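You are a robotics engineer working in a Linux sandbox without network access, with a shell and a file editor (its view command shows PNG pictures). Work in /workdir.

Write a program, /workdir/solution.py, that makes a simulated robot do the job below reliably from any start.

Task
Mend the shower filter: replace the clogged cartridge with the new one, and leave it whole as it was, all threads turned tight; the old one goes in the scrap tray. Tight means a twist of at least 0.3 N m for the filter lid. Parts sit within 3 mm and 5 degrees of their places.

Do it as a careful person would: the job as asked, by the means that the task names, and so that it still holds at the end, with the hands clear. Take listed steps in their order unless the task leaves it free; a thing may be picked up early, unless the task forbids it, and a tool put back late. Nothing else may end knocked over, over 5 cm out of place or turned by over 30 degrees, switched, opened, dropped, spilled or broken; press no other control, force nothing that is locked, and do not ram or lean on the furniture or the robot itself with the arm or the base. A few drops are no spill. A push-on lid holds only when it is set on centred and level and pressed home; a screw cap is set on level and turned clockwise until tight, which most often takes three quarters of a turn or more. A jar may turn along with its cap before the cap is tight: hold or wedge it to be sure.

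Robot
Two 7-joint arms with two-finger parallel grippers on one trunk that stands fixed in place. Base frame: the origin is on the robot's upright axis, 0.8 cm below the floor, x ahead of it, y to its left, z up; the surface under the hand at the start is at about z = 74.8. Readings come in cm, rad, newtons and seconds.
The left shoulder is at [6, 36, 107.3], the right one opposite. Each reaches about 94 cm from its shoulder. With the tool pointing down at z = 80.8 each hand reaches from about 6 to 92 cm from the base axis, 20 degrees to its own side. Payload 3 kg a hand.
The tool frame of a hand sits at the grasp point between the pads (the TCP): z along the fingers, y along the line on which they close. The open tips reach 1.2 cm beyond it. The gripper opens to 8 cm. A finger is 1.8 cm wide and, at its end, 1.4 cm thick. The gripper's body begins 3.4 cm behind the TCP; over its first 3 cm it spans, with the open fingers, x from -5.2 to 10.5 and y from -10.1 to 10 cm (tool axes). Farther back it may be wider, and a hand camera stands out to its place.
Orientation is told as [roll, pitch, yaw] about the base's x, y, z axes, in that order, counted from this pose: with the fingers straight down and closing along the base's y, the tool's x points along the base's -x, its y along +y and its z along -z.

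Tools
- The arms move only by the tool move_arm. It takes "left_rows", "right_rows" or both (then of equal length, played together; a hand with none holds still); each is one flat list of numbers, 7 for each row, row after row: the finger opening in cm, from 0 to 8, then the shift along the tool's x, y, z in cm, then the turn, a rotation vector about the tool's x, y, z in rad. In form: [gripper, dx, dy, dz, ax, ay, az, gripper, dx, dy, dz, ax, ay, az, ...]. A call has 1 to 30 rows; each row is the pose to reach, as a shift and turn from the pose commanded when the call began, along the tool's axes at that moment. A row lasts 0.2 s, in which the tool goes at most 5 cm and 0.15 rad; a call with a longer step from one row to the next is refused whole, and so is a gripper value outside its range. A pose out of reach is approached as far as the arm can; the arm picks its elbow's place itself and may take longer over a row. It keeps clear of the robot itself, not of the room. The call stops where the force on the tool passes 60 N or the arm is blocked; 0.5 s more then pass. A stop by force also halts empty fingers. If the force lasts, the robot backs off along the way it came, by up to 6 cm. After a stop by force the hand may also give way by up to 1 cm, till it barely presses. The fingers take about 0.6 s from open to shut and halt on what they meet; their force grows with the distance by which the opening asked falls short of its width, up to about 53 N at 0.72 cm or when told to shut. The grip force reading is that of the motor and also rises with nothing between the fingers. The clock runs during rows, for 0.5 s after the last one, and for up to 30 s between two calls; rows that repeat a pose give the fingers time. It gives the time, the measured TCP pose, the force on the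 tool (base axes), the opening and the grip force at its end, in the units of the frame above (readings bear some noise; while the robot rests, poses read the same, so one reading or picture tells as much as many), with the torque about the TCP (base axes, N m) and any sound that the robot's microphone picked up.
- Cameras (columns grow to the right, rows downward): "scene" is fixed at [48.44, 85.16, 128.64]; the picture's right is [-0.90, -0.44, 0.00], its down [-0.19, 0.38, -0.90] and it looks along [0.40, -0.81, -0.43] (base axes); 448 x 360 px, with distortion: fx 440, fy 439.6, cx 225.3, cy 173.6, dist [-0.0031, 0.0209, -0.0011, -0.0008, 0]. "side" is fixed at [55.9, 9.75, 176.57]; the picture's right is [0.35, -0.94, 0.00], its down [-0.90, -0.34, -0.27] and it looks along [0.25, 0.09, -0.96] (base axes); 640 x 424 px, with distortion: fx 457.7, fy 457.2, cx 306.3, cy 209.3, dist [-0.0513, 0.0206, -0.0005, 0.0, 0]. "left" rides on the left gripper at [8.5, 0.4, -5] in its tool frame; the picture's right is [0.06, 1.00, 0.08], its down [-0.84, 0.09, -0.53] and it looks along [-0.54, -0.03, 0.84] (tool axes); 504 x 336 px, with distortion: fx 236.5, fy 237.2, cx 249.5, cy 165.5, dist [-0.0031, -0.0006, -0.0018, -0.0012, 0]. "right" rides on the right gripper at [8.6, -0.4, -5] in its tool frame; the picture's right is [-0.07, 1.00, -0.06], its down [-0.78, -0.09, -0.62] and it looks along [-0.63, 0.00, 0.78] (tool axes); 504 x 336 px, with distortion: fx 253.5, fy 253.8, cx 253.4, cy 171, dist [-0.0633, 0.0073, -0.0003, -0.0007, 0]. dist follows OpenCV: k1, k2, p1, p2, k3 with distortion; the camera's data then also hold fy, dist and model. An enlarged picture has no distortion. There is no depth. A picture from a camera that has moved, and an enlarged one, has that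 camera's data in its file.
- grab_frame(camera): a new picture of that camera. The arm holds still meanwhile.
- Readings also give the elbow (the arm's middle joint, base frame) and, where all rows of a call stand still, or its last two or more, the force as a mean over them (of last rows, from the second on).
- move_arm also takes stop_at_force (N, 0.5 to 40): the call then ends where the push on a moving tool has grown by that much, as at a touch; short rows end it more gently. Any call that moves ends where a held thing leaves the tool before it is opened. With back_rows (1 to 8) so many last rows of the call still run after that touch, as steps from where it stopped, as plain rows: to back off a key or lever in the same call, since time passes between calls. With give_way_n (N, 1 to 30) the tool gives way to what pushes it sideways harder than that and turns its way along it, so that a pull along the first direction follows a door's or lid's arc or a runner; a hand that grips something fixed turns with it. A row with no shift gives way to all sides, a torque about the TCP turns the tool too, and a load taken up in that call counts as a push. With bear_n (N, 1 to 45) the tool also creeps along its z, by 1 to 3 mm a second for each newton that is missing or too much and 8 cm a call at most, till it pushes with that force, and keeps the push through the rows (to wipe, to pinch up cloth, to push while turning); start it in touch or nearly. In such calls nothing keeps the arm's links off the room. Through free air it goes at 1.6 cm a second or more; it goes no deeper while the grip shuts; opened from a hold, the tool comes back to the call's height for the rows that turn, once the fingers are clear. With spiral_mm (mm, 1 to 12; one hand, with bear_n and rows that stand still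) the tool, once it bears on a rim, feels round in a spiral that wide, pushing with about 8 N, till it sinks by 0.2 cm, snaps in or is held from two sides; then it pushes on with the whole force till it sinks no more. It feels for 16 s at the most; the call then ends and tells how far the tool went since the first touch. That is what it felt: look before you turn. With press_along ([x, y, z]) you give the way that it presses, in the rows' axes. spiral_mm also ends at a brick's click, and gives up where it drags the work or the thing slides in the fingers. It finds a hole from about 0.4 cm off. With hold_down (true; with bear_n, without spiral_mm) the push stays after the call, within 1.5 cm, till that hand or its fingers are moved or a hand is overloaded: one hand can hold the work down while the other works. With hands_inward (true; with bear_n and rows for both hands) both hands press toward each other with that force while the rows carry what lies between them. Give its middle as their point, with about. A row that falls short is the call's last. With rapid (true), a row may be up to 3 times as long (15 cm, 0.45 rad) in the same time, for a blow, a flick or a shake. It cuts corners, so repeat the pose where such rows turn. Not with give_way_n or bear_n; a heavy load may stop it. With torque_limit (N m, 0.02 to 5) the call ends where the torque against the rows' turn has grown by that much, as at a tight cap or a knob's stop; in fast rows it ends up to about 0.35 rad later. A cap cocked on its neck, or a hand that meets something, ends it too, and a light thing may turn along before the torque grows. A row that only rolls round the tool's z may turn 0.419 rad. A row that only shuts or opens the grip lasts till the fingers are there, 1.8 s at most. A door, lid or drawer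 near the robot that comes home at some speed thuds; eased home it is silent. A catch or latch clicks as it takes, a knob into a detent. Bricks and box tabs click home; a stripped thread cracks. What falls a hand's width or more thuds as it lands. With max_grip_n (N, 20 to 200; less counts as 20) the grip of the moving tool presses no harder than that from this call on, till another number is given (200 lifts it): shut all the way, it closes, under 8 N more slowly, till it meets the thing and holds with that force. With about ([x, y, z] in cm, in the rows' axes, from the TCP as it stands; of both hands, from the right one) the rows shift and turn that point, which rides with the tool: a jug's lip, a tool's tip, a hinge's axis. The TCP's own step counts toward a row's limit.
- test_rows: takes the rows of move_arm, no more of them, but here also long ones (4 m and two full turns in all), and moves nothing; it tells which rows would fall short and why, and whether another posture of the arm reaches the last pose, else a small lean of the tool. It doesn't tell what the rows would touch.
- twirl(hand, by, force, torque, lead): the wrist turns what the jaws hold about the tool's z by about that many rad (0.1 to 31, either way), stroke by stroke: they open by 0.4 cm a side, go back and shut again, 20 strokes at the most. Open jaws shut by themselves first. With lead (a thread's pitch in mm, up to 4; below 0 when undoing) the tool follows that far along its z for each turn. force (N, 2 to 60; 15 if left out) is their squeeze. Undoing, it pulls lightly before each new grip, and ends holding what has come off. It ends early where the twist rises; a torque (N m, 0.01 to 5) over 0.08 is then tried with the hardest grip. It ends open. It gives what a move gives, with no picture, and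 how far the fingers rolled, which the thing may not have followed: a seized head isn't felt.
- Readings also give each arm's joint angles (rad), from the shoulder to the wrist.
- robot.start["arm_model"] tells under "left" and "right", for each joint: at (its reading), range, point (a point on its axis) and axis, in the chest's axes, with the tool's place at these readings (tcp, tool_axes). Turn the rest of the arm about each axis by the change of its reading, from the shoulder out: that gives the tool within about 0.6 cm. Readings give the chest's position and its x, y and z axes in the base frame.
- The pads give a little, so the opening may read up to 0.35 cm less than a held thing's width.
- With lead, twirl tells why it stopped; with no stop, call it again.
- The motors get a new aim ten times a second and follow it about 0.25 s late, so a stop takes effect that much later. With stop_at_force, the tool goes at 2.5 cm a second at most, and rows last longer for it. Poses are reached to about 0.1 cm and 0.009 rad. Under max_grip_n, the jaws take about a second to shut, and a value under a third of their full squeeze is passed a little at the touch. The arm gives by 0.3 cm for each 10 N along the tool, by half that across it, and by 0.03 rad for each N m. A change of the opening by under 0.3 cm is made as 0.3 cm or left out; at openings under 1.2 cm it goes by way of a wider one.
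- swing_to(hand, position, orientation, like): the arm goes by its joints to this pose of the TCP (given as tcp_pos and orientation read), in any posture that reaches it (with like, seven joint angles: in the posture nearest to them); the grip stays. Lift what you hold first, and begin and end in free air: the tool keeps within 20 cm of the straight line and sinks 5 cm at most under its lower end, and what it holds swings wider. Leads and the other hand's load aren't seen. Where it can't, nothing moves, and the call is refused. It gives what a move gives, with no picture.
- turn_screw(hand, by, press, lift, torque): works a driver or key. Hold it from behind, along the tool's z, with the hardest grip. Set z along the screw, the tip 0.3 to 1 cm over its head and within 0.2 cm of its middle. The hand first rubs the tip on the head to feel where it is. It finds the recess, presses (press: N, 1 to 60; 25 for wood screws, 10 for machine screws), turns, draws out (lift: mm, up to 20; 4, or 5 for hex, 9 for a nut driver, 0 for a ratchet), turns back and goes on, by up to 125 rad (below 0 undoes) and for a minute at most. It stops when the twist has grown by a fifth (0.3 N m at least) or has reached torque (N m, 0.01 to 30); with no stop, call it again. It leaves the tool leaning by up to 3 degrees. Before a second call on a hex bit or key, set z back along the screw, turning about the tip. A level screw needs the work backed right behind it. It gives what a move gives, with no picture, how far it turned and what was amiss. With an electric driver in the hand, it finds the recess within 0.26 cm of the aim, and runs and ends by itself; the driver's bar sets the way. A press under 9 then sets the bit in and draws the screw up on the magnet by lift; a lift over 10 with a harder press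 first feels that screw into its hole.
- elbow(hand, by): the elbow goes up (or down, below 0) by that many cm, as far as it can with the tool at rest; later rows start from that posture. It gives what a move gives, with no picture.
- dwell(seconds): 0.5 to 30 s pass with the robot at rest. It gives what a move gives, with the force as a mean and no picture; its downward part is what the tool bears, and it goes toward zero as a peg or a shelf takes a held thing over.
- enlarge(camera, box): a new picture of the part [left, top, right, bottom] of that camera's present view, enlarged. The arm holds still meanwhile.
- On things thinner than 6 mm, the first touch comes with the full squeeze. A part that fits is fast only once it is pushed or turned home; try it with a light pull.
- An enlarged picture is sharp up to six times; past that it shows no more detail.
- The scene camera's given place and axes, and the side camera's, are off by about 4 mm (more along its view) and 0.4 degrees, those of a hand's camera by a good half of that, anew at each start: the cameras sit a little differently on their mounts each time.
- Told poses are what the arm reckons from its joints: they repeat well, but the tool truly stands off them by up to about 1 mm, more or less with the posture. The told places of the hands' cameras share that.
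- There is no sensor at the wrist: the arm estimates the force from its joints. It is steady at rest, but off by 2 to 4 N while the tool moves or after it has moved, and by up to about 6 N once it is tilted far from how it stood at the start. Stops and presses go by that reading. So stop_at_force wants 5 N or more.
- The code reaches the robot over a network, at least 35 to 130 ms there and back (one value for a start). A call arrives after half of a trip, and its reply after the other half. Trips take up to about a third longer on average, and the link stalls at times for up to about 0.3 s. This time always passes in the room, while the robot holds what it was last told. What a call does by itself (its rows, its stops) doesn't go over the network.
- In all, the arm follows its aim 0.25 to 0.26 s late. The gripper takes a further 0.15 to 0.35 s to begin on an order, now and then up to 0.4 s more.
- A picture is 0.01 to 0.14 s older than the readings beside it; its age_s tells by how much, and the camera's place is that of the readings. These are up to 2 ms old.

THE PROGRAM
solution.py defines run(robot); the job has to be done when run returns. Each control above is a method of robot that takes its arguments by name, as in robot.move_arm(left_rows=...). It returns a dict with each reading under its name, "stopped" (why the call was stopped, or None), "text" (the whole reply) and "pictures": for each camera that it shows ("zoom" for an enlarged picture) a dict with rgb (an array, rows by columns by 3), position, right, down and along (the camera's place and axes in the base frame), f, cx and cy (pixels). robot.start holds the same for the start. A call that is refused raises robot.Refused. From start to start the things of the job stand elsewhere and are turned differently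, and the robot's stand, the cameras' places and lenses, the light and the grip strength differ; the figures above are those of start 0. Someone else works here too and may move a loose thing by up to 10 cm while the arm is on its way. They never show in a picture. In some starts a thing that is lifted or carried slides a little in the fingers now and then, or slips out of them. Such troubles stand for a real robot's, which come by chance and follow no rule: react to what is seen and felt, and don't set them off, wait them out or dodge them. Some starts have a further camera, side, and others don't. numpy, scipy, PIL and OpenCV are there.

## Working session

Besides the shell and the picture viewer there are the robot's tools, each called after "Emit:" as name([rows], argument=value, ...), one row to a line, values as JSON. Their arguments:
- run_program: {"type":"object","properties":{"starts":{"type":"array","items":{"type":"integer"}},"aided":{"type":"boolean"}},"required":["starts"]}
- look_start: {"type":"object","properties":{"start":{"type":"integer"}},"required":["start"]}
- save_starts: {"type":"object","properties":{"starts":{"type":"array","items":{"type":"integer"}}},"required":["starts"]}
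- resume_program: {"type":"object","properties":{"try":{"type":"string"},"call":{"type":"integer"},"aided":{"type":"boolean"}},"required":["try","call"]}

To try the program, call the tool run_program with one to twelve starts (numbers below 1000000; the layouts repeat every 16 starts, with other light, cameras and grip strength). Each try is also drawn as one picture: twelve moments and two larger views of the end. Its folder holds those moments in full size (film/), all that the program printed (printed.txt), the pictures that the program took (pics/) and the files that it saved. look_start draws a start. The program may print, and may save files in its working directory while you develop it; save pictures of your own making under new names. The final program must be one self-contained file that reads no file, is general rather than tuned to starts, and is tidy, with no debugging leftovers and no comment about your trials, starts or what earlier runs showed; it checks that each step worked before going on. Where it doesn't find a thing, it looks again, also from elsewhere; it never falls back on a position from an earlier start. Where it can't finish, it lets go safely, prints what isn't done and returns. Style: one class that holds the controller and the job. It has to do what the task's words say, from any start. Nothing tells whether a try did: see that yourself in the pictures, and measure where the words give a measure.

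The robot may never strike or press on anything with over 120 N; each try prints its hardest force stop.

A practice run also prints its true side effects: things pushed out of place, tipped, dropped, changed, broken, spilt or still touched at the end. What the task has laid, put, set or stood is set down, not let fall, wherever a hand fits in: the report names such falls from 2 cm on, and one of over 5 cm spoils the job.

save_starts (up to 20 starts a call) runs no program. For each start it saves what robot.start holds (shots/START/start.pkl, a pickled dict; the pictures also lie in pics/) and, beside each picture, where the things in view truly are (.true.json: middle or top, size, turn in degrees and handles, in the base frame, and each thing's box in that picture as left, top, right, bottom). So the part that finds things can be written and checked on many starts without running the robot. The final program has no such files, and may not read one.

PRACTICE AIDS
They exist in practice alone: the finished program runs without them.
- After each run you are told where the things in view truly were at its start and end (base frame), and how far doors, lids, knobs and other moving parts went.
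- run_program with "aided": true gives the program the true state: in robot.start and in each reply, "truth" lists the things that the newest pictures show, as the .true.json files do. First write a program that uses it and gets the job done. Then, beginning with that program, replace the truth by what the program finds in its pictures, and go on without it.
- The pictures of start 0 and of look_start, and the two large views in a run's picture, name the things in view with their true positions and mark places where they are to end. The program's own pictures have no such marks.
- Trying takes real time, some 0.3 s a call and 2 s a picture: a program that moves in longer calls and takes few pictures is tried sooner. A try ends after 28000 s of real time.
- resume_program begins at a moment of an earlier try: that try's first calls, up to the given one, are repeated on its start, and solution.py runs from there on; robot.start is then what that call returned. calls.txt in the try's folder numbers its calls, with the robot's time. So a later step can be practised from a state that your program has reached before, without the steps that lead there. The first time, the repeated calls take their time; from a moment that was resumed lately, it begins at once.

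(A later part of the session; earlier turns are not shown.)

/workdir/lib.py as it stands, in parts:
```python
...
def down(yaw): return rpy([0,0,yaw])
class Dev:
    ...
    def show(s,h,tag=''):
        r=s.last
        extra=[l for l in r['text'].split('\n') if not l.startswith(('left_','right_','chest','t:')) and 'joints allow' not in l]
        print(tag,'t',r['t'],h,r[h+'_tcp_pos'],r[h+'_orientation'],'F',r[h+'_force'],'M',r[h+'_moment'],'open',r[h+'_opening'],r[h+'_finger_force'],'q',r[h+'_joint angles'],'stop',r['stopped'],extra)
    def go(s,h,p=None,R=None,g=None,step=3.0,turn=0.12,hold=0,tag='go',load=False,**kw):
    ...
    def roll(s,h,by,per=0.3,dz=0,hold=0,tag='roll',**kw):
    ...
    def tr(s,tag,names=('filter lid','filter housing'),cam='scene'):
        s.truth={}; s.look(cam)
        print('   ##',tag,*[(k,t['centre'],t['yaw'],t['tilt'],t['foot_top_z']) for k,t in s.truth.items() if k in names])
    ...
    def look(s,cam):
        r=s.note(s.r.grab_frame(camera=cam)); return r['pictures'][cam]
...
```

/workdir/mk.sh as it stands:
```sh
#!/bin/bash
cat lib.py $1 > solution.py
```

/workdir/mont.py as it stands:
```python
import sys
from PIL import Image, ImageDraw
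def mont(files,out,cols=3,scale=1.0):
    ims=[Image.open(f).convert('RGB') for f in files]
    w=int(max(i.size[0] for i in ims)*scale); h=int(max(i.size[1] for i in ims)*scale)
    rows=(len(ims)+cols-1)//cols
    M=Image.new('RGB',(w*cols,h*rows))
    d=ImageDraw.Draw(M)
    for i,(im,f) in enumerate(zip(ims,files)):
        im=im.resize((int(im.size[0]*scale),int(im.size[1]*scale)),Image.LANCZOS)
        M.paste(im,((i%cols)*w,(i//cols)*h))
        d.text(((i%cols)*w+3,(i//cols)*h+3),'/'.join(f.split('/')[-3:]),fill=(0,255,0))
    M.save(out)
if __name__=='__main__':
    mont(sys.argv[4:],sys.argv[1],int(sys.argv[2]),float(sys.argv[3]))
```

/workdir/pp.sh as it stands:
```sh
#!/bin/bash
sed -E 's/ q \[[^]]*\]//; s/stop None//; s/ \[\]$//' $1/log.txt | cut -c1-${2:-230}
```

```bash
cd /workdir; cat ortho.py; ls shots/0 shots/0/pics; cat shots/0/pics/*scene.true.json; cat shots/0/pics/*_left.json; for e in e6.py e7.py e8.py; do echo "== $e"; cat $e; done
```

```text
import pickle, numpy as np, cv2, json, glob
from lib import *
def proj(pic,P):
    d=P-pic['position']; z=d@pic['along']; x=d@pic['right']/z; y=d@pic['down']/z
    k1,k2,p1,p2,k3=pic.get('dist',[0]*5); r2=x*x+y*y; k=1+k1*r2+k2*r2*r2+k3*r2**3
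    xd=x*k+2*p1*x*y+p2*(r2+2*x*x); yd=y*k+p1*(r2+2*y*y)+2*p2*x*y
    return pic['cx']+pic['f']*xd, pic['cy']+pic.get('fy',pic['f'])*yd
tiles=[]
for s in range(16):
    d=pickle.load(open(f'shots/{s}/start.pkl','rb'))
    out=[]
    for h in('left','right'):
        p=np.array(d[h+'_tcp_pos']); R=rpy(d[h+'_orientation']); c=d['pictures'][h]
        out+=[np.round(R.T@(c['position']-p),1),np.round(R.T@c['along'],2),c['f']]
    print(s,*out, 'scene',np.round(d['pictures']['scene']['position']))
    X,Y=np.meshgrid(np.arange(125,25,-1/3.),np.arange(70,-60,-1/3.),indexing='ij')
    P=np.dstack([X,Y,0*X+74.5]); u,v=proj(d['pictures']['side'],P)
    im=cv2.remap(d['pictures']['side']['rgb'],u.astype('f4'),v.astype('f4'),cv2.INTER_LINEAR)
    for x in(40,50,60,70): cv2.line(im,(0,int((125-x)*3)),(390,int((125-x)*3)),(0,255,0),1)
    cv2.line(im,(210,0),(210,300),(0,255,0),1)
    tiles.append(im)
cv2.imwrite('v/a.png',np.vstack([np.hstack(tiles[i*4:i*4+4]) for i in range(4)])[...,::-1])
shots/0:
pics
start.pkl

shots/0/pics:
000_left.json
000_left.png
000_left.true.json
000_right.json
000_right.png
000_right.true.json
000_scene.json
000_scene.png
000_scene.true.json
000_side.json
000_side.png
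000_side.true.json
{"time_s": 0.0, "things": [{"name": "new cartridge", "centre": [74.9, 33.3, 80.8], "size": [4.5, 4.5, 9.6], "yaw": -83.0, "tilt": 0, "foot_top_z": [76.0, 85.6], "box": [203, 256, 231, 318]}, {"name": "filter lid", "centre": [78.9, 15.1, 86.1], "size": [6.1, 6.1, 5.8], "yaw": -121.0, "tilt": 0, "foot_top_z": [83.2, 89.0], "box": [226, 192, 257, 227]}, {"name": "scrap tray", "top": [82.0, -5.0, 76.4], "size": [12.1, 8.2], "yaw": 97.0}, {"name": "scrap tray", "centre": [82.0, -5.0, 77.6], "size": [13.1, 9.3, 3.1], "yaw": 97.0, "tilt": 0, "foot_top_z": [76.0, 79.1], "box": [244, 179, 288, 218]}, {"name": "filter housing", "centre": [78.9, 15.1, 80.1], "size": [5.8, 5.8, 8.1], "yaw": -74.0, "tilt": 0, "foot_top_z": [76.0, 84.1], "box": [227, 221, 256, 256]}]}{"position": [48.79, 36.7, 115.87], "right": [-0.0649, 0.9952, -0.0728], "down": [0.8393, 0.0939, 0.5355], "along": [0.5397, -0.0264, -0.8414], "f": 236.5, "cx": 249.5, "cy": 165.5, "fy": 237.2, "dist": [-0.0031, -0.0006, -0.0018, -0.0012, 0], "model": "radial", "age_s": 0.035}== e6.py
def run(robot):
    d=Dev(robot)
    h='left'
    def L():
        d.truth={}; d.look('scene'); t=d.truth['filter lid']; p,R=d.pose(h)
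        return np.round(R.T@(np.array(t['centre'])-p),2),t['yaw'],t['tilt']
    p=d.cmd[h][0].copy()
    d.go(h,g=7,hold=1); print('## opened 7',L())
    d.go(h,g=0,hold=1,max_grip_n=20); print('## shut',L())
    d.go(h,g=8,hold=1); print('## opened 8',L())
    d.go(h,p+[0,0,0.0],down(0.3)); print('## turned',L())
    d.go(h,p+[0,0,0.0],down(-0.3)); print('## turned',L())
    d.go(h,p+[0,0,0.0],down(0)); print('## turned',L())
    d.go(h,p+[0,0,-0.4]); print('## down',L())
    d.go(h,p+[0,0,0.5]); print('## up',L())
    d.go(h,p+[0,0,1.5]); print('## up',L())
    d.go(h,p)
    a=0
    for F,dz in ((200,0),(20,0),(200,0.7)):
        for k in range(10):
            a+=0.037
            d.go(h,p+[0,0,dz],down(a))
            r=d.go(h,g=0,hold=3,max_grip_n=F); w=r['left_opening'],r['left_finger_force']
            d.go(h,g=8,hold=1); print('## cycle',F,dz,w,L())
== e7.py
def tilt(yaw,a):
    return down(yaw)@Rot.from_rotvec([0,-a,0]).as_matrix()
def run(robot):
    d=Dev(robot); sc=d.look('scene')
    C=('clogged cartridge','filter housing','new cartridge')
    d.go('left',d.cmd['left'][0]+[0,0,14]); d.go('left',[62,28,102],down(0))
    h='right'
    c=np.array([67.1,0.1]); top=85.2
    d.go(h,[64,-15,102],down(0.4))
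    R=tilt(0.4,0.35); print(R[:,2])
    d.go(h,[*c,top+5],R)
    p=d.look(h); d.zoom(h,p,[*c,top-1],6)
    d.go(h,[*c,top-0.9],step=1,stop_at_force=8)
    d.go(h,g=0,hold=2,max_grip_n=25)
    d.go(h,[*c,top+0.5],step=0.3,hold=2); d.tr('pull',C)
    d.go(h,[*c,top+8],step=1.5,hold=2); d.tr('out',C)
    d.look(h)
    d.go(h,[82.5,-6.5,top+8],step=2)
    d.go(h,[82.5,-6.5,top+1.2],step=2,stop_at_force=8)
    d.go(h,[82.5,-6.5,top-1],step=0.2,stop_at_force=6)
    d.go(h,g=8,hold=2); d.tr('tray',C)
    d.go(h,d.cmd[h][0]+[-3,0,8]); d.go(h,[62,-25,102],down(0))
    h='left'; n=np.array([77.1,31.0]); top=85.6
    d.go(h,[*c,92],down(0)); p=d.look(h); d.zoom(h,p,[*c,82],6)
    d.go(h,[*n,top+8],down(0)); p=d.look(h); d.zoom(h,p,[*n,top-3],8)
    d.go(h,[*n,top-0.7],step=1.5,stop_at_force=8)
    d.go(h,g=0,hold=2,max_grip_n=25)
    d.go(h,[*n,top+7.5],step=2); d.go(h,[*c,top+7.5],step=2)
    d.look(h); d.tr('over',C)
    d.go(h,[*c,83.5],step=0.4,stop_at_force=6); d.tr('in',C)
    d.go(h,d.cmd[h][0]-[0,0,1.0],step=0.2,hold=2); d.tr('pushed',C)
    d.go(h,d.cmd[h][0]+[0,0,1.0],step=0.2,hold=2)
    d.go(h,g=8,hold=2); d.tr('free',C)
    d.go(h,[*c,92])
    l=np.array([65.8,13.6]); g=74.8+5.8-2.7
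    d.go(h,[*l,88],down(1.1)); d.go(h,[*l,g],step=1.5,stop_at_force=8)
    d.go(h,g=0,hold=2,max_grip_n=25)
    d.go(h,[*l,90]); d.go(h,[*c,90]); d.go(h,[*c,84],step=0.3,stop_at_force=6); d.tr('lid on')
    for k in range(4):
        p=d.cmd[h][0]; d.go(h,p-[0,0,0.4])
        for j in range(2):
            d.roll(h,2.4,0.25,dz=0.115); d.tr('stroke')
        d.go(h,d.cmd[h][0]+[0,0,0.4])
        if k==3: break
        d.go(h,g=8,hold=1); d.roll(h,-4.8,0.4); d.go(h,g=0,hold=2)
== e8.py
def tilt(yaw,a):
    return down(yaw)@Rot.from_rotvec([0,-a,0]).as_matrix()
def side(s): return Rot.from_euler('x',-s*np.pi/2).as_matrix()@down(-s*np.pi/2)
def run(robot):
    d=Dev(robot); sc=d.look('scene')
    C=('clogged cartridge','filter housing','new cartridge')
    T=74.8; HB=13
    d.go('left',d.cmd['left'][0]+[0,0,14]); d.go('left',[67,28,102],down(0))
    d.go('left',[67,20,102],side(1))
    h='right'; o='left'
    c=np.array([67.1,0.1]); top=85.2; rim=82.9
    d.go(h,[64,-15,102],down(0.0))
    d.go(h,[*c,top+5]); d.go(h,[*c,rim+0.2],step=1,stop_at_force=8)
    d.go(h,g=0,hold=2,max_grip_n=25)
    d.go(h,[*c,rim+0.2+HB+5],step=2)
    zh=T+HB+5+1.8
    d.go(o,[67.1,12,zh]); d.look(o); d.go(o,[67.1,0.4,zh],step=1.5,stop_at_force=8)
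    d.go(o,g=0,hold=2,max_grip_n=200); d.tr('held',C)
    d.go(h,g=8,hold=1); d.go(h,[*c,top+HB+5+3])
    R=tilt(0.6,0.35); d.go(h,R=R)
    d.go(h,[*c,top+HB+5-0.9],step=1,stop_at_force=8)
    d.go(h,g=0,hold=2,max_grip_n=200)
    for k in range(10):
        d.go(h,d.cmd[h][0]+[0,0,0.3],hold=2); d.show(o,'     holder')
    d.tr('pulled',C)
    d.go(h,[*c,top+HB+5+8],step=1.5); d.tr('out',C)
    d.go(h,[82.5,-6.5,top+HB+5+8],step=2)
    d.go(h,[82.5,-6.5,top+1.2],step=2,stop_at_force=8)
    d.go(h,[82.5,-6.5,top-1],step=0.2,stop_at_force=6)
    d.go(h,g=8,hold=2); d.tr('tray',C)
    d.go(h,d.cmd[h][0]+[-3,0,8]); d.go(h,[75,-8,108],down(0)); d.go(h,[*c,rim+HB+5+6]); p=d.look(h); d.zoom(h,p,[*c,rim+HB+4],5)
    d.go(h,[*c,rim+HB+5+0.2],step=1,stop_at_force=8)
    d.go(h,g=0,hold=2,max_grip_n=25)
    d.go(o,g=8,hold=1); d.go(o,[67,14,zh]); d.go(o,[64,25,104]); d.go(o,R=down(0))
    d.go(h,[*c,rim+1.0]); d.go(h,[*c,rim-1],step=0.2,stop_at_force=6); d.go(h,g=8,hold=1); d.tr('down',C)
    d.go(h,[*c,95]); d.go(h,[62,-25,102],down(0))
    h='left'; n=np.array([77.1,31.0]); top=85.6
    d.go(h,[*c,92],down(0)); p=d.look(h); d.zoom(h,p,[*c,82],6)
    d.go(h,[*n,top+8],down(0)); d.tr('new',C); n=np.array(d.truth['new cartridge']['centre'][:2])
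    d.go(h,[*n,top+8],down(0))
    d.go(h,[*n,top-0.7],step=1.5,stop_at_force=8)
    d.go(h,g=0,hold=2,max_grip_n=200)
    d.go(h,[*n,top+7.5],step=2); d.go(h,[*c,top+7.5],step=2)
    d.tr('over',C)
    d.go(h,[*c,83.5],step=0.4,stop_at_force=6); d.tr('in',C)
    for k in range(8):
        r=d.go(h,d.cmd[h][0]-[0,0,0.3],hold=2)
        if r['left_force'][2]>45: break
    d.tr('pushed',C)
    d.go(h,[*c,d.pose(h)[0][2]],step=0.3,hold=2)
    d.go(h,g=8,hold=2); d.tr('free',C)
    d.go(h,[*c,92])
```

```bash
cd /workdir; ./pp.sh runs/011_start12 200 | head -60; cat runs/011_start12/calls.txt | sed -n '275,320p' | cut -c1-160
```

```text
go t 375.8 left [77.14, 30.98, 93.61] [0.002, 0.0, -0.003] F [-1.8, -1.5, -1.7] M [0.21, -0.25, 0.04] open 8.02 0.1 
go t 379.9 left [77.11, 30.96, 84.91] [0.003, 0.0, -0.003] F [0.2, -1.3, -1.3] M [0.21, -0.15, 0.13] open 8.02 0.1 
go t 382.2 left [77.11, 30.94, 84.93] [0.0, -0.003, -0.003] F [-0.3, 0.0, -2.1] M [0.12, 0.05, 0.24] open 4.33 39.9 
go t 383.8 left [77.16, 31.01, 93.0] [-0.002, -0.003, -0.003] F [-0.6, -0.6, -2.6] M [0.03, -0.17, 0.01] open 4.33 40.3 
go t 387.4 left [66.98, 3.66, 93.24] [-0.004, 0.002, -0.004] F [-1.0, 0.7, -2.1] M [0.0, -0.22, -0.15] open 4.29 40.2 
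   ## over ('new cartridge', [66.9, 3.6, 89.2], 141.0, 1, [84.4, 93.9]) ('filter housing', [66.9, 3.6, 78.9], -27.0, 0, [74.8, 82.9])
go t 393.0 left [66.86, 3.53, 84.5] [-0.004, 0.002, -0.004] F [-0.6, 1.0, 0.3] M [-0.06, -0.2, 0.27] open 4.29 40.4 stop stopped in row 25 (left hand): the force on the tool changed by as much as was 
   ## in ('new cartridge', [66.8, 3.5, 80.4], 141.0, 1, [75.7, 85.2]) ('filter housing', [66.9, 3.5, 78.9], -27.0, 0, [74.8, 82.9])
go t 394.3 left [66.9, 3.51, 84.5] [-0.005, 0.0, -0.004] F [-2.3, 2.1, 7.2] M [-0.05, -0.15, 0.25] open 4.29 39.8 
go t 395.5 left [66.91, 3.53, 84.49] [-0.007, -0.002, -0.003] F [-3.8, 2.7, 14.2] M [-0.01, -0.06, 0.27] open 4.29 39.9 
go t 396.7 left [66.97, 3.49, 84.5] [-0.009, -0.004, -0.003] F [-5.1, 3.5, 21.0] M [-0.02, -0.01, 0.19] open 4.29 40.0 
go t 397.9 left [67.01, 3.46, 84.49] [-0.01, -0.005, -0.004] F [-6.0, 4.9, 27.7] M [0.1, 0.23, 0.14] open 4.29 39.6 
go t 399.1 left [67.01, 3.44, 84.48] [-0.01, -0.007, -0.003] F [-8.1, 6.0, 34.4] M [0.11, 0.3, 0.13] open 4.29 39.7 
go t 400.3 left [67.17, 3.36, 84.49] [-0.011, -0.012, -0.004] F [-9.1, 6.4, 41.5] M [0.05, 0.32, 0.27] open 4.29 40.0 
go t 401.5 left [67.2, 3.34, 84.48] [-0.011, -0.018, -0.003] F [-9.4, 6.6, 48.5] M [0.16, 0.35, 0.26] open 4.29 40.7 
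   ## pushed ('new cartridge', [67.2, 3.3, 80.4], 141.0, 0, [75.7, 85.2]) ('filter housing', [67.2, 3.4, 78.9], -26.0, 0, [74.8, 82.9])
go t 404.6 left [66.82, 3.6, 84.5] [-0.003, 0.0, -0.003] F [-0.3, 0.2, -0.6] M [0.11, -0.19, 0.23] open 4.29 39.4 
go t 406.2 left [66.82, 3.6, 84.5] [-0.003, 0.002, -0.003] F [-0.2, 0.0, -1.4] M [0.11, -0.16, 0.23] open 8.02 0.0 
   ## free ('new cartridge', [66.7, 3.6, 80.4], 142.0, 0, [75.7, 85.2]) ('filter housing', [66.8, 3.6, 78.9], -26.0, 0, [74.8, 82.9])
go t 407.5 left [66.87, 3.62, 91.89] [-0.003, 0.002, -0.003] F [-0.5, -0.6, -1.7] M [0.17, -0.2, 0.02] open 8.02 0.0 
go t 410.1 left [65.87, 13.57, 88.1] [-0.005, 0.003, 1.101] F [-0.8, -0.6, -1.0] M [0.11, -0.16, 0.24] open 8.02 0.1 
   ## lid ('filter lid', [65.8, 13.6, 77.7], -59.0, 0, [74.8, 80.6]) ('filter housing', [66.8, 3.6, 78.9], -26.0, 0, [74.8, 82.9])
go t 411.0 left [65.85, 13.65, 88.02] [0.005, 0.0, 1.1] F [-0.4, -0.1, -1.0] M [0.02, -0.13, 0.16] open 8.02 0.2 
go t 415.6 left [65.78, 13.6, 77.88] [0.004, 0.0, 1.1] F [-0.7, -0.6, -0.7] M [0.07, -0.01, 0.13] open 8.02 0.1 
go t 419.4 left [65.78, 13.6, 77.87] [0.004, 0.0, 1.1] F [-0.8, -0.6, -0.7] M [0.07, -0.01, 0.13] open 0.0 31.0 
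go t 421.0 left [65.73, 13.54, 90.0] [0.004, 0.0, 1.1] F [-1.3, -0.1, -1.7] M [0.02, -0.23, -0.01] open 0.0 30.8 
go t 422.4 left [66.88, 3.64, 89.95] [0.006, -0.004, 1.1] F [-1.5, -0.4, -0.9] M [0.04, 0.01, 0.21] open 0.0 30.9 
go t 425.9 left [66.97, 3.56, 86.37] [0.004, -0.002, 1.1] F [-0.7, 0.5, -1.0] M [0.1, -0.13, 0.23] open 0.0 30.3 stop stopped in row 15 (left hand): the force on the tool changed by as much as was ask
   ## lid on ('filter lid', [61.6, 22.0, 77.7], -60.0, 0, [74.8, 80.6]) ('filter housing', [66.8, 3.6, 78.9], -26.0, 0, [74.8, 82.9])
go t 426.8 left [66.98, 3.56, 86.37] [0.0, 0.0, 1.1] F [-3.5, 1.0, 9.3] M [0.12, -0.06, 0.17] open 0.0 31.3 
roll t 428.4 left [67.09, 3.35, 86.37] [0.002, -0.004, -0.1] F [-0.6, -2.7, 10.1] M [-0.14, -0.12, -0.06] open 0.0 30.4 
   ## stroke ('filter lid', [61.6, 22.0, 77.7], -60.0, 0, [74.8, 80.6]) ('filter housing', [66.8, 3.6, 78.9], -38.0, 0, [74.8, 82.9])
roll t 430.2 left [67.01, 3.39, 86.38] [0.0, 0.002, -1.302] F [-2.8, -1.7, 10.8] M [0.03, -0.09, 0.04] open 0.0 31.2 
   ## stroke ('filter lid', [61.6, 22.0, 77.7], -60.0, 0, [74.8, 80.6]) ('filter housing', [66.9, 4.3, 78.9], -66.0, 0, [74.8, 82.9])
roll t 431.9 left [67.0, 3.37, 86.37] [-0.002, 0.003, -2.501] F [-2.9, -0.6, 13.7] M [0.06, 0.13, 0.01] open 0.0 30.9 
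   ## stroke ('filter lid', [61.6, 22.0, 77.7], -60.0, 0, [74.8, 80.6]) ('filter housing', [67.6, 4.5, 78.9], -88.0, 0, [74.8, 82.9])
roll t 433.5 left [67.02, 3.42, 86.37] [-0.001, 0.0, 2.583] F [-1.7, -0.4, 12.2] M [0.05, -0.28, -0.03] open 0.0 30.6 
   ## stroke ('filter lid', [61.6, 22.0, 77.7], -60.0, 0, [74.8, 80.6]) ('filter housing', [68.5, 4.0, 78.9], -124.0, 0, [74.8, 82.9])
go t 434.4 left [66.98, 3.44, 86.38] [-0.001, 0.0, 2.585] F [0.7, -1.2, 3.7] M [-0.07, -0.37, 0.06] open 0.0 31.3 
go t 436.6 left [67.01, 3.49, 86.31] [-0.001, 0.0, 2.585] F [-1.2, -1.4, -1.6] M [0.16, -0.18, 0.16] open 7.94 0.1 
roll t 439.6 left [66.99, 3.6, 86.09] [0.0, -0.002, 1.108] F [-0.3, -0.2, -1.6] M [0.06, -0.04, 0.01] open 7.94 0.1 
go t 440.4 left [66.88, 3.71, 86.08] [0.0, -0.002, 1.1] F [0.2, -0.8, -1.1] M [0.24, -0.1, -0.05] open 7.94 0.0 
go t 443.2 left [66.83, 3.66, 86.1] [0.009, -0.005, 1.098] F [-0.5, -0.7, -0.5] M [0.17, 0.05, -0.03] open 4.1 22.6 
go t 444.1 left [66.86, 3.62, 86.07] [0.005, -0.007, 1.102] F [-1.1, -1.0, 9.6] M [0.2, 0.16, 0.08] open 4.1 22.2 
roll t 445.7 left [67.0, 3.66, 86.03] [0.005, -0.008, -0.098] F [1.1, -0.3, 7.9] M [0.22, -0.24, 0.05] open 4.1 22.0 
   ## stroke ('filter lid', [61.6, 22.0, 77.7], -60.0, 0, [74.8, 80.6]) ('filter housing', [68.4, 3.6, 78.9], 167.0, 0, [74.8, 82.9])
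roll t 447.4 left [67.02, 3.7, 86.0] [0.005, 0.0, -1.295] F [1.3, 0.0, 7.2] M [-0.1, -0.37, 0.11] open 4.1 21.8 
   ## stroke ('filter lid', [61.6, 22.0, 77.7], -60.0, 0, [74.8, 80.6]) ('filter housing', [67.5, 2.4, 78.9], 99.0, 0, [74.8, 82.9])
roll t 449.1 left [67.02, 3.51, 85.99] [0.007, 0.002, -2.494] F [-1.0, -1.4, 7.9] M [0.03, -0.33, 0.08] open 4.1 22.0 
   ## stroke ('filter lid', [61.6, 22.0, 77.7], -60.0, 0, [74.8, 80.6]) ('filter housing', [65.9, 2.6, 78.9], 30.0, 0, [74.8, 82.9])
roll t 450.7 left [66.91, 3.56, 85.96] [0.0, -0.002, 2.585] F [-1.9, -0.3, 12.1] M [0.07, 0.05, -0.06] open 4.07 21.3 
   ## stroke ('filter lid', [61.6, 22.0, 77.7], -60.0, 0, [74.8, 80.6]) ('filter housing', [65.7, 4.2, 78.9], -38.0, 0, [74.8, 82.9])
go t 451.6 left [66.81, 3.69, 85.95] [0.0, -0.004, 2.585] F [-0.7, -1.3, 2.1] M [0.02, -0.18, 0.03] open 4.07 21.1 
go t 453.2 left [66.8, 3.69, 85.85] [0.0, -0.004, 2.585] F [-0.7, -0.1, 0.0] M [-0.08, -0.18, 0.01] open 7.98 0.1 
roll t 456.2 left [66.84, 3.69, 85.88] [0.009, -0.002, 1.112] F [-1.4, 0.0, -0.6] M [-0.1, -0.26, 0.05] open 7.98 0.0 
go t 457.0 left [66.89, 3.61, 85.87] [0.008, -0.002, 1.103] F [-1.2, -0.1, -0.9] M [-0.04, -0.09, 0.0] open 7.98 0.0 
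go t 459.6 left [66.89, 3.61, 85.87] [0.008, -0.002, 1.103] F [-0.7, -0.2, -0.7] M [-0.02, -0.05, 0.04] open 4.29 22.9 
go t 460.4 left [66.98, 3.56, 85.86] [0.006, -0.003, 1.103] F [-2.4, 1.1, 8.5] M [-0.01, -0.03, 0.06] open 4.29 22.9 
roll t 462.1 left [67.05, 3.55, 85.84] [0.005, -0.003, -0.098] F [-3.0, 0.2, 8.3] M [-0.03, -0.32, 0.04] open 4.29 22.8 
   ## stroke ('filter lid', [61.6, 22.0, 77.7], -60.0, 0, [74.8, 80.6]) ('filter housing', [67.2, 3.5, 78.9], -109.0, 0, [74.8, 82.9])
275 366.4 s move_arm
276 366.5 s grab_frame
277 367.9 s move_arm
278 370.3 s move_arm
279 372.9 s move_arm
280 373.0 s grab_frame
281 375.8 s move_arm
282 379.9 s move_arm
283 382.2 s move_arm
284 383.8 s move_arm
285 387.4 s move_arm
286 387.4 s grab_frame
287 393.0 s move_arm
288 393.1 s grab_frame
289 394.3 s move_arm
290 395.5 s move_arm
291 396.7 s move_arm
292 397.9 s move_arm
293 399.1 s move_arm
294 400.3 s move_arm
295 401.5 s move_arm
296 401.6 s grab_frame
297 404.6 s move_arm
298 406.2 s move_arm
299 406.3 s grab_frame
300 407.5 s move_arm
301 410.1 s move_arm
302 410.2 s grab_frame
303 411.0 s move_arm
304 415.6 s move_arm
305 419.4 s move_arm
306 421.0 s move_arm
307 422.4 s move_arm
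308 425.9 s move_arm
309 426.0 s grab_frame
310 426.8 s move_arm
311 428.4 s move_arm
312 428.5 s grab_frame
313 430.2 s move_arm
314 430.3 s grab_frame
315 431.9 s move_arm
316 431.9 s grab_frame
317 433.5 s move_arm
318 433.6 s grab_frame
319 434.4 s move_arm
320 436.6 s move_arm
```

View /workdir/start0/pics/000_scene.png

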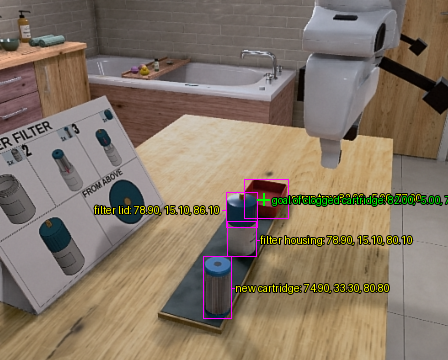

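```bash
cd /workdir; cat > e10.py <<'EOF'
def side(s): return Rot.from_euler('x',-s*np.pi/2).as_matrix()@down(-s*np.pi/2)
def run(robot):
    d=Dev(robot); sc=d.look('scene')
    T=74.8; HB=17.5
    c=np.array([66.8,3.6])
    h='left'; o='right'
    g=74.8+5.8-2.7
    d.look(h)
    d.go(h,d.cmd[h][0]+[0,0,10]); d.tr('lid'); l=np.array(d.truth['filter lid']['centre'][:2]); d.go(h,[*l,88],down(1.1)); d.look(h); d.go(h,[*l,g],step=1.5,stop_at_force=8)
    d.look(h)
    d.go(h,g=0,hold=2,max_grip_n=25); d.look(h)
    d.go(h,[*l,91]); d.look(h); d.go(h,[*c,91]); d.look(h); d.go(h,[*c,84],step=0.3,stop_at_force=6); d.tr('lid on'); d.look(h)
    for k in range(4):
        p=d.cmd[h][0]; d.go(h,p-[0,0,0.6],load=True)
        for j in range(4):
            d.roll(h,1.2,0.25,dz=0.057); d.tr('stroke')
        d.go(h,d.cmd[h][0]+[0,0,0.6])
        if k==3: break
        d.go(h,g=8,hold=1); d.roll(h,-4.8,0.4); d.go(h,[*c,d.cmd[h][0][2]]); d.go(h,g=0,hold=2)
    d.go(h,g=8,hold=1); d.roll(h,-2.5,0.4); d.go(h,[*c,d.cmd[h][0][2]],down(0.3)); d.go(h,g=0,hold=2,max_grip_n=200)
    d.go(o,[67,-28,102],down(0)); d.go(o,[67,-20,102],side(-1)); zh=T+HB+1.7
    d.go(h,d.cmd[h][0]+[0,0,HB],step=2)
    d.go(o,[c[0],c[1]-12,zh],side(-1)); d.look(o); d.go(o,[c[0],c[1]-0.3,zh],side(-1),step=1.5,stop_at_force=8); d.go(o,g=0,hold=2,max_grip_n=200)
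    d.tr('held'); d.look(o)
    for k in range(16):
        d.roll(h,0.03,0.015,hold=2,); d.show(o,'    holder')
        if k%3==2: d.tr('tight')
EOF
./mk.sh e10.py
```

```text
(no output)
```

Emit:
resume_program(try="011_start12", call=304, aided=true)

```text
start 12: the program ran to its end; ended at 538 s after 103 calls; force stops 0; side effects: filter housing was pushed out of place; filter housing is still touched; filter lid is still touched; picture: runs/012_start12/film.png
truly, at the start (base frame, cm): new cartridge middle [77.1, 31.0, 80.8], turned 141.0 degrees; filter lid middle [79.7, 14.2, 85.8], turned -74.0 degrees; scrap tray top [83.2, -5.8, 76.4], turned 100.0 degrees; filter housing middle [79.7, 14.2, 80.1], turned -74.0 degrees
truly, at the end (base frame, cm): new cartridge middle [66.9, 3.3, 97.9], turned -65.0 degrees; filter lid middle [66.9, 3.4, 102.0], turned -106.0 degrees; clogged cartridge middle [82.5, -6.5, 81.2], turned -37.0 degrees; scrap tray top [83.2, -5.8, 76.4], turned 100.0 degrees; filter housing middle [66.8, 3.4, 96.3], turned 127.0 degrees; shower filter kit board middle [82.0, 11.6, 75.5], turned -85.0 degrees; scrap tray middle [83.2, -5.8, 77.5], turned 100.0 degrees; dowel cap middle [64.0, 6.6, 50.0], turned -85.0 degrees
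```

```bash
cd /workdir; ./pp.sh runs/012_start12 190; ls runs/012_start12/pics | grep -v json | grep -v scene | tail -12
```

```text
go t 417.4 left [65.69, 13.6, 87.82] [0.005, 0.0, 1.1] F [-1.3, -1.2, -0.9] M [0.19, -0.22, 0.1] open 8.02 0.0 
   ## lid ('filter lid', [61.6, 22.0, 77.7], -60.0, 0, [74.8, 80.6]) ('filter housing', [66.8, 3.6, 78.9], -26.0, 0, [74.8, 82.9])
go t 418.9 left [61.62, 21.98, 88.03] [-0.002, 0.0, 1.1] F [0.4, -0.7, -0.9] M [0.15, 0.15, 0.23] open 8.02 0.2 
go t 423.6 left [61.66, 22.03, 77.91] [0.002, 0.0, 1.099] F [-0.1, 0.2, 0.2] M [0.1, 0.14, 0.21] open 8.02 0.1 
go t 425.7 left [61.64, 22.01, 77.9] [0.0, -0.007, 1.098] F [-0.8, 0.0, -0.5] M [0.25, -0.12, 0.03] open 6.04 24.1 
go t 427.4 left [61.53, 22.06, 91.05] [0.0, -0.007, 1.1] F [-0.4, -0.5, -1.7] M [-0.03, -0.07, 0.01] open 6.04 24.1 
go t 429.5 left [66.9, 3.53, 91.02] [-0.002, -0.009, 1.1] F [-0.5, -0.1, -1.9] M [-0.04, 0.04, -0.01] open 6.04 23.7 
go t 434.4 left [66.82, 3.58, 85.51] [0.002, -0.009, 1.098] F [-0.9, 0.6, 0.2] M [0.18, -0.15, 0.24] open 6.04 24.3 stop stopped in row 21 (left hand): the force on the tool changed by as mu
   ## lid on ('filter lid', [66.8, 3.5, 85.4], -60.0, 0, [82.5, 88.3]) ('filter housing', [66.8, 3.5, 78.9], -26.0, 0, [74.8, 82.9])
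go t 435.4 left [66.85, 3.57, 85.5] [0.004, -0.007, 1.098] F [-3.8, 2.2, 11.1] M [0.27, 0.04, 0.24] open 6.04 23.9 
roll t 436.9 left [66.92, 3.48, 85.45] [0.003, -0.007, -0.1] F [0.0, -2.3, 8.0] M [-0.15, -0.14, 0.13] open 6.04 23.9 
   ## stroke ('filter lid', [66.8, 3.5, 85.3], -129.0, 0, [82.4, 88.2]) ('filter housing', [66.9, 3.5, 78.9], -27.0, 0, [74.8, 82.9])
roll t 438.6 left [66.85, 3.43, 85.41] [0.004, -0.004, -1.297] F [-2.7, -1.8, 9.3] M [-0.06, 0.06, 0.16] open 6.04 23.7 
   ## stroke ('filter lid', [66.9, 3.5, 85.2], 162.0, 0, [82.3, 88.1]) ('filter housing', [66.9, 3.5, 78.9], -28.0, 0, [74.8, 82.9])
roll t 440.3 left [66.83, 3.48, 85.33] [0.0, 0.002, -2.494] F [-1.8, -0.1, 9.4] M [0.23, 0.01, 0.1] open 6.04 23.3 
   ## stroke ('filter lid', [66.9, 3.5, 85.2], 94.0, 0, [82.3, 88.1]) ('filter housing', [66.9, 3.5, 78.9], -31.0, 0, [74.8, 82.9])
roll t 442.0 left [66.82, 3.56, 85.28] [0.0, 0.004, 2.583] F [-1.0, 1.0, 9.9] M [0.04, 0.02, -0.04] open 6.04 23.8 
   ## stroke ('filter lid', [66.9, 3.5, 85.1], 25.0, 0, [82.2, 88.0]) ('filter housing', [66.9, 3.5, 78.9], -32.0, 0, [74.8, 82.9])
go t 442.9 left [66.76, 3.64, 85.28] [0.0, 0.004, 2.583] F [-0.9, -1.1, -0.5] M [0.02, -0.14, -0.08] open 6.04 24.6 
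go t 444.2 left [66.76, 3.64, 85.28] [0.0, 0.004, 2.583] F [-1.4, -0.3, -0.9] M [0.09, -0.2, -0.08] open 8.02 0.0 
roll t 447.3 left [66.83, 3.65, 85.28] [-0.004, 0.0, 1.108] F [-0.5, -0.3, -0.4] M [-0.08, -0.17, 0.05] open 8.02 0.1 
go t 448.0 left [66.82, 3.63, 85.28] [-0.003, 0.0, 1.098] F [-0.2, -0.7, -0.4] M [0.05, -0.12, 0.11] open 8.02 0.2 
go t 450.2 left [66.87, 3.55, 85.3] [-0.003, 0.0, 1.098] F [-0.4, -0.2, -0.8] M [0.07, 0.0, 0.07] open 6.0 24.4 
go t 451.0 left [66.92, 3.52, 85.29] [-0.003, 0.0, 1.098] F [-2.8, 1.3, 9.9] M [0.09, 0.1, 0.09] open 6.0 24.1 
roll t 452.6 left [67.02, 3.45, 85.22] [-0.003, -0.003, -0.096] F [0.4, -2.7, 7.1] M [-0.04, 0.03, 0.18] open 6.0 23.8 
   ## stroke ('filter lid', [67.0, 3.5, 85.1], -44.0, 0, [82.2, 88.0]) ('filter housing', [67.0, 3.5, 78.9], -36.0, 0, [74.8, 82.9])
roll t 454.3 left [67.02, 3.46, 85.15] [-0.003, 0.0, -1.297] F [-0.3, -0.8, 8.7] M [-0.04, -0.08, 0.23] open 6.0 24.6 
   ## stroke ('filter lid', [67.0, 3.5, 85.0], -113.0, 0, [82.1, 87.9]) ('filter housing', [67.0, 3.5, 78.9], -36.0, 0, [74.8, 82.9])
roll t 456.0 left [66.91, 3.47, 85.11] [0.003, 0.003, -2.499] F [0.0, -2.1, 8.8] M [0.22, -0.07, -0.04] open 6.0 23.7 
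   ## stroke ('filter lid', [66.9, 3.4, 85.0], 178.0, 0, [82.0, 87.9]) ('filter housing', [67.0, 3.4, 78.9], -38.0, 0, [74.8, 82.9])
roll t 457.6 left [66.9, 3.43, 85.04] [-0.002, 0.003, 2.583] F [-1.4, -3.2, 10.5] M [0.13, 0.15, 0.15] open 6.0 23.2 
   ## stroke ('filter lid', [66.9, 3.4, 84.9], 110.0, 0, [82.0, 87.8]) ('filter housing', [66.9, 3.4, 78.9], -40.0, 0, [74.8, 82.9])
go t 458.5 left [66.78, 3.62, 85.05] [-0.005, 0.002, 2.583] F [-0.1, -1.4, -0.2] M [0.01, -0.03, 0.13] open 6.0 23.3 
go t 459.9 left [66.82, 3.57, 85.04] [-0.005, 0.002, 2.583] F [-0.2, -0.9, -0.3] M [0.12, -0.05, 0.08] open 8.02 0.0 
roll t 462.9 left [66.82, 3.59, 85.07] [-0.002, -0.002, 1.105] F [-0.9, -1.4, -1.1] M [0.24, -0.05, 0.15] open 8.02 0.1 
go t 463.7 left [66.82, 3.58, 85.09] [-0.001, -0.002, 1.1] F [-1.0, -1.2, -1.1] M [0.23, -0.09, 0.13] open 8.02 0.0 
go t 465.9 left [66.82, 3.58, 85.09] [-0.001, -0.002, 1.1] F [-1.0, -1.3, -1.1] M [0.22, -0.1, 0.13] open 5.97 23.9 
go t 466.7 left [66.84, 3.56, 85.08] [-0.001, -0.002, 1.1] F [-3.1, -0.1, 9.3] M [0.29, 0.03, 0.17] open 5.97 24.1 
roll t 468.2 left [66.93, 3.54, 85.01] [0.0, -0.005, -0.098] F [-3.2, 0.1, 9.2] M [-0.04, -0.26, 0.17] open 5.97 24.6 
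   ## stroke ('filter lid', [66.9, 3.5, 84.8], 41.0, 0, [81.9, 87.7]) ('filter housing', [67.0, 3.5, 78.9], -41.0, 0, [74.8, 82.9])
roll t 469.9 left [66.91, 3.53, 84.96] [0.004, -0.005, -1.3] F [-0.6, -0.7, 9.1] M [-0.03, 0.36, 0.17] open 5.97 24.2 
   ## stroke ('filter lid', [66.9, 3.5, 84.8], -28.0, 0, [81.9, 87.7]) ('filter housing', [67.0, 3.5, 78.9], -43.0, 0, [74.8, 82.9])
roll t 471.6 left [66.96, 3.49, 84.89] [0.0, 0.0, -2.498] F [-1.9, -0.9, 10.8] M [0.18, 0.05, 0.22] open 5.97 24.2 
   ## stroke ('filter lid', [67.0, 3.5, 84.7], -97.0, 0, [81.8, 87.6]) ('filter housing', [67.0, 3.5, 78.9], -44.0, 0, [74.8, 82.9])
roll t 473.3 left [66.94, 3.51, 84.83] [-0.002, 0.007, 2.585] F [-0.3, -2.6, 9.6] M [0.08, -0.03, 0.08] open 5.97 23.8 
   ## stroke ('filter lid', [67.0, 3.5, 84.7], -165.0, 0, [81.8, 87.6]) ('filter housing', [67.0, 3.5, 78.9], -45.0, 0, [74.8, 82.9])
go t 474.2 left [66.83, 3.64, 84.84] [-0.002, 0.004, 2.585] F [0.2, -1.1, -0.1] M [-0.08, -0.13, 0.1] open 5.97 23.9 
go t 475.6 left [66.83, 3.63, 84.84] [-0.002, 0.004, 2.585] F [-0.5, -0.6, -0.5] M [-0.07, -0.11, 0.11] open 8.02 0.1 
roll t 478.6 left [66.82, 3.64, 84.83] [-0.002, -0.004, 1.105] F [-0.9, -0.4, -0.5] M [-0.13, -0.18, 0.31] open 8.02 0.0 
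go t 479.4 left [66.78, 3.59, 84.84] [-0.002, -0.004, 1.103] F [-0.7, 0.6, -0.6] M [0.03, -0.18, -0.04] open 8.02 0.0 
go t 481.6 left [66.8, 3.59, 84.85] [-0.002, -0.003, 1.101] F [-0.3, 0.6, -0.6] M [0.0, -0.14, -0.07] open 6.0 24.5 
go t 482.4 left [66.84, 3.56, 84.83] [0.0, -0.005, 1.103] F [-3.7, 1.9, 9.7] M [0.09, 0.13, -0.13] open 6.0 23.7 
roll t 483.9 left [66.88, 3.51, 84.77] [0.0, -0.003, -0.094] F [-2.8, -0.1, 9.0] M [0.08, -0.11, 0.22] open 6.0 24.1 
   ## stroke ('filter lid', [67.0, 3.5, 84.6], 126.0, 0, [81.7, 87.5]) ('filter housing', [67.0, 3.5, 78.9], -47.0, 0, [74.8, 82.9])
roll t 485.6 left [66.9, 3.39, 84.76] [0.002, -0.004, -1.299] F [-1.7, -2.0, 9.8] M [-0.13, -0.02, 0.09] open 6.0 23.9 
   ## stroke ('filter lid', [66.9, 3.3, 84.6], 57.0, 0, [81.7, 87.5]) ('filter housing', [66.9, 3.3, 78.9], -95.0, 0, [74.8, 82.9])
roll t 487.3 left [66.86, 3.44, 84.75] [-0.002, 0.002, -2.494] F [-3.0, -0.6, 13.1] M [0.05, 0.08, 0.21] open 6.0 24.4 
   ## stroke ('filter lid', [66.8, 3.4, 84.6], -11.0, 0, [81.7, 87.5]) ('filter housing', [66.8, 3.4, 78.9], -162.0, 0, [74.8, 82.9])
roll t 489.0 left [66.91, 3.49, 84.77] [0.0, 0.007, 2.588] F [-0.5, -1.4, 12.2] M [-0.03, -0.03, 0.16] open 6.0 23.3 
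   ## stroke ('filter lid', [66.9, 3.5, 84.6], -80.0, 0, [81.7, 87.5]) ('filter housing', [66.9, 3.5, 78.9], 130.0, 0, [74.8, 82.9])
go t 489.9 left [66.82, 3.55, 84.77] [-0.002, 0.005, 2.586] F [-0.7, -1.9, 1.6] M [0.12, -0.12, 0.06] open 6.0 23.9 
go t 491.1 left [66.8, 3.62, 84.56] [-0.004, 0.002, 2.587] F [-1.5, -0.7, -1.3] M [-0.01, -0.15, 0.23] open 7.98 0.0 
roll t 493.2 left [66.78, 3.51, 84.62] [0.004, 0.002, -1.192] F [-1.7, -0.3, -1.0] M [-0.13, -0.17, 0.09] open 7.98 0.1 
go t 496.4 left [66.8, 3.58, 84.58] [-0.002, -0.002, 0.302] F [-0.6, -0.7, -0.6] M [0.03, -0.25, 0.16] open 7.98 0.1 
go t 498.5 left [66.78, 3.58, 84.57] [-0.004, 0.0, 0.3] F [-0.8, -0.8, -0.7] M [0.04, -0.29, 0.15] open 6.04 40.2 
go t 499.5 right [67.05, -27.97, 101.95] [-0.002, 0.002, 0.002] F [-1.6, -0.5, -0.1] M [-0.05, -0.01, -0.11] open 8.02 0.0 
go t 503.7 right [66.92, -20.03, 102.11] [-2.065, -1.571, -2.65] F [1.0, -1.0, 0.2] M [0.36, 0.18, 0.0] open 8.02 0.1 
go t 506.1 left [66.77, 3.53, 102.0] [-0.002, 0.0, 0.3] F [-1.5, -0.7, -4.6] M [0.16, -0.22, 0.09] open 6.04 40.3 
go t 507.7 right [66.86, -8.43, 93.98] [-2.655, -1.569, -2.058] F [2.0, 0.3, 1.3] M [0.2, -0.02, 0.12] open 8.02 0.1 
go t 513.0 right [66.73, 3.39, 94.02] [-2.822, -1.571, -1.89] F [0.6, -3.0, 0.4] M [0.23, 0.18, 0.07] open 8.02 0.0 
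go t 514.8 right [66.81, 3.35, 93.99] [3.124, -1.571, -1.552] F [1.9, -1.5, 0.8] M [0.15, 0.23, 0.14] open 5.66 40.3 
   ## held ('filter lid', [66.8, 3.5, 102.1], -80.0, 0, [99.2, 105.0]) ('filter housing', [66.7, 3.5, 96.3], 130.0, 0, [92.3, 100.4])
roll t 516.4 left [66.78, 3.5, 102.06] [-0.002, 0.002, 0.274] F [-1.7, -0.6, -3.7] M [0.08, -0.24, 0.17] open 6.04 40.3 
    holder t 516.4 right [66.81, 3.36, 94.0] [2.208, -1.571, -0.642] F [1.1, -1.1, 0.9] M [0.2, 0.23, 0.01] open 5.66 39.3 
roll t 517.8 left [66.78, 3.49, 102.05] [-0.002, 0.002, 0.239] F [-1.9, -1.2, -4.3] M [0.02, -0.24, 0.14] open 6.04 40.1 
    holder t 517.8 right [66.81, 3.35, 94.0] [2.246, -1.571, -0.681] F [1.1, -1.3, 0.5] M [0.19, 0.24, -0.06] open 5.66 39.8 
roll t 519.2 left [66.78, 3.49, 102.05] [-0.002, 0.002, 0.206] F [-1.7, -0.3, -4.1] M [0.03, -0.26, 0.3] open 6.04 39.8 
    holder t 519.2 right [66.81, 3.35, 94.0] [2.319, -1.571, -0.754] F [1.6, -1.5, 0.5] M [0.21, 0.25, -0.05] open 5.66 39.9 
   ## tight ('filter lid', [66.8, 3.5, 102.1], -86.0, 1, [99.2, 105.0]) ('filter housing', [66.7, 3.5, 96.4], 129.0, 1, [92.3, 100.4])
roll t 520.7 left [66.78, 3.49, 102.05] [-0.002, 0.004, 0.178] F [-1.9, -0.6, -4.4] M [0.0, -0.18, 0.18] open 6.04 40.2 
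    holder t 520.7 right [66.81, 3.35, 94.0] [2.301, -1.571, -0.736] F [1.3, -1.3, 0.7] M [0.23, 0.26, -0.12] open 5.66 40.1 
roll t 522.1 left [66.79, 3.49, 102.05] [-0.002, 0.004, 0.152] F [-2.3, -0.5, -4.0] M [0.04, -0.3, 0.16] open 6.04 40.3 
    holder t 522.1 right [66.81, 3.35, 94.0] [2.245, -1.571, -0.681] F [1.3, -1.5, 0.5] M [0.22, 0.27, -0.14] open 5.66 39.7 
roll t 523.5 left [66.78, 3.49, 102.05] [-0.002, 0.002, 0.119] F [-3.5, 0.1, -3.6] M [0.1, -0.37, 0.43] open 6.04 40.1 
    holder t 523.5 right [66.81, 3.35, 94.0] [2.967, -1.571, -1.405] F [2.6, -2.3, 0.5] M [0.17, 0.2, -0.23] open 5.66 39.4 
   ## tight ('filter lid', [66.8, 3.5, 102.1], -91.0, 0, [99.2, 105.0]) ('filter housing', [66.8, 3.5, 96.4], 129.0, 0, [92.3, 100.4])
roll t 525.0 left [66.77, 3.49, 102.05] [-0.002, 0.0, 0.087] F [-2.9, -0.1, -3.6] M [-0.34, -0.26, 0.42] open 6.04 40.1 
    holder t 525.0 right [66.81, 3.36, 94.0] [-3.142, -1.57, -1.581] F [2.6, -3.3, 2.4] M [0.33, 0.14, -0.2] open 5.66 40.2 
roll t 526.3 left [66.76, 3.48, 102.05] [-0.002, 0.0, 0.058] F [-2.3, -0.4, -5.1] M [-0.02, -0.31, 0.34] open 6.04 40.0 
    holder t 526.3 right [66.81, 3.35, 94.0] [-2.783, -1.571, -1.939] F [0.3, -1.2, 2.6] M [0.4, -0.02, -0.27] open 5.66 40.3 
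roll t 527.7 left [66.76, 3.48, 102.04] [-0.002, -0.002, 0.028] F [-2.9, 0.2, -3.8] M [-0.17, -0.08, 0.52] open 6.04 40.7 
    holder t 527.7 right [66.82, 3.35, 94.0] [-2.529, -1.567, -2.194] F [2.0, -1.5, 1.1] M [0.31, 0.03, -0.27] open 5.66 39.8 
   ## tight ('filter lid', [66.8, 3.5, 102.1], -96.0, 0, [99.2, 105.0]) ('filter housing', [66.7, 3.5, 96.4], 129.0, 0, [92.3, 100.4])
roll t 529.2 left [66.77, 3.47, 102.04] [-0.003, -0.002, 0.002] F [-2.1, 0.2, -4.3] M [0.03, -0.17, 0.46] open 6.04 39.7 
    holder t 529.2 right [66.81, 3.34, 94.0] [-2.682, -1.569, -2.042] F [1.2, -0.3, 1.2] M [0.08, 0.2, -0.34] open 5.66 39.7 
roll t 530.6 left [66.77, 3.48, 102.04] [-0.004, 0.0, -0.03] F [-1.9, 1.5, -4.2] M [-0.33, -0.24, 0.51] open 6.04 39.9 
    holder t 530.6 right [66.81, 3.34, 94.0] [2.908, -1.571, -1.349] F [1.9, -2.3, -0.4] M [0.73, 0.25, -0.17] open 5.66 39.4 
roll t 532.0 left [66.81, 3.42, 102.02] [0.002, 0.001, -0.061] F [-2.6, -1.1, -3.9] M [0.0, -0.33, 0.5] open 6.04 40.3 
    holder t 532.0 right [66.83, 3.34, 93.99] [2.948, -1.564, -1.391] F [1.5, -0.6, -1.0] M [0.36, 0.18, -0.28] open 5.66 40.0 
   ## tight ('filter lid', [66.8, 3.4, 102.1], -101.0, 1, [99.1, 105.0]) ('filter housing', [66.8, 3.4, 96.3], 129.0, 1, [92.3, 100.4])
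roll t 533.5 left [66.8, 3.46, 102.02] [0.0, 0.0, -0.089] F [-3.3, -1.0, -3.5] M [-0.16, -0.16, 0.57] open 6.04 40.4 
    holder t 533.5 right [66.84, 3.37, 93.99] [-3.116, -1.565, -1.608] F [4.1, -2.2, -2.1] M [0.65, 0.14, -0.14] open 5.66 39.8 
roll t 534.9 left [66.81, 3.45, 102.02] [0.0, 0.0, -0.12] F [-3.6, -0.7, -3.8] M [-0.31, -0.08, 0.58] open 6.04 39.6 
    holder t 534.9 right [66.84, 3.36, 93.99] [2.971, -1.566, -1.413] F [1.8, -1.0, -0.6] M [0.73, 0.01, -0.46] open 5.66 39.8 
roll t 536.4 left [66.82, 3.44, 101.99] [0.0, -0.001, -0.138] F [-2.3, -1.7, -3.7] M [-0.26, -0.1, 1.3] open 6.04 40.2 
    holder t 536.4 right [66.85, 3.34, 93.96] [-3.11, -1.567, -1.634] F [3.3, -0.9, -0.2] M [0.56, 0.12, -0.78] open 5.66 39.7 
   ## tight ('filter lid', [66.8, 3.4, 102.0], -105.0, 0, [99.1, 105.0]) ('filter housing', [66.8, 3.4, 96.3], 128.0, 0, [92.3, 100.4])
roll t 537.9 left [66.86, 3.44, 102.03] [0.002, 0.002, -0.178] F [-1.9, -0.4, -4.6] M [-0.14, -0.23, 1.51] open 6.0 39.2 
    holder t 537.9 right [66.84, 3.33, 93.97] [2.278, -1.564, -0.747] F [2.2, -1.4, 0.9] M [0.31, 0.27, -1.15] open 5.66 40.0 
355_left.png
359_left.png
361_left.png
363_left.png
365_left.png
367_left.png
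370_left.png
431_right.png
435_right.png
```

```bash
cd /workdir; P=runs/012_start12/pics; python3 mont.py v/a.png 3 1.0 $P/3*_left.png $P/43*_right.png | tail -3; ls $P/*_left.png
```

```text
runs/012_start12/pics/355_left.png
runs/012_start12/pics/359_left.png
runs/012_start12/pics/361_left.png
runs/012_start12/pics/363_left.png
runs/012_start12/pics/365_left.png
runs/012_start12/pics/367_left.png
runs/012_start12/pics/370_left.png
```

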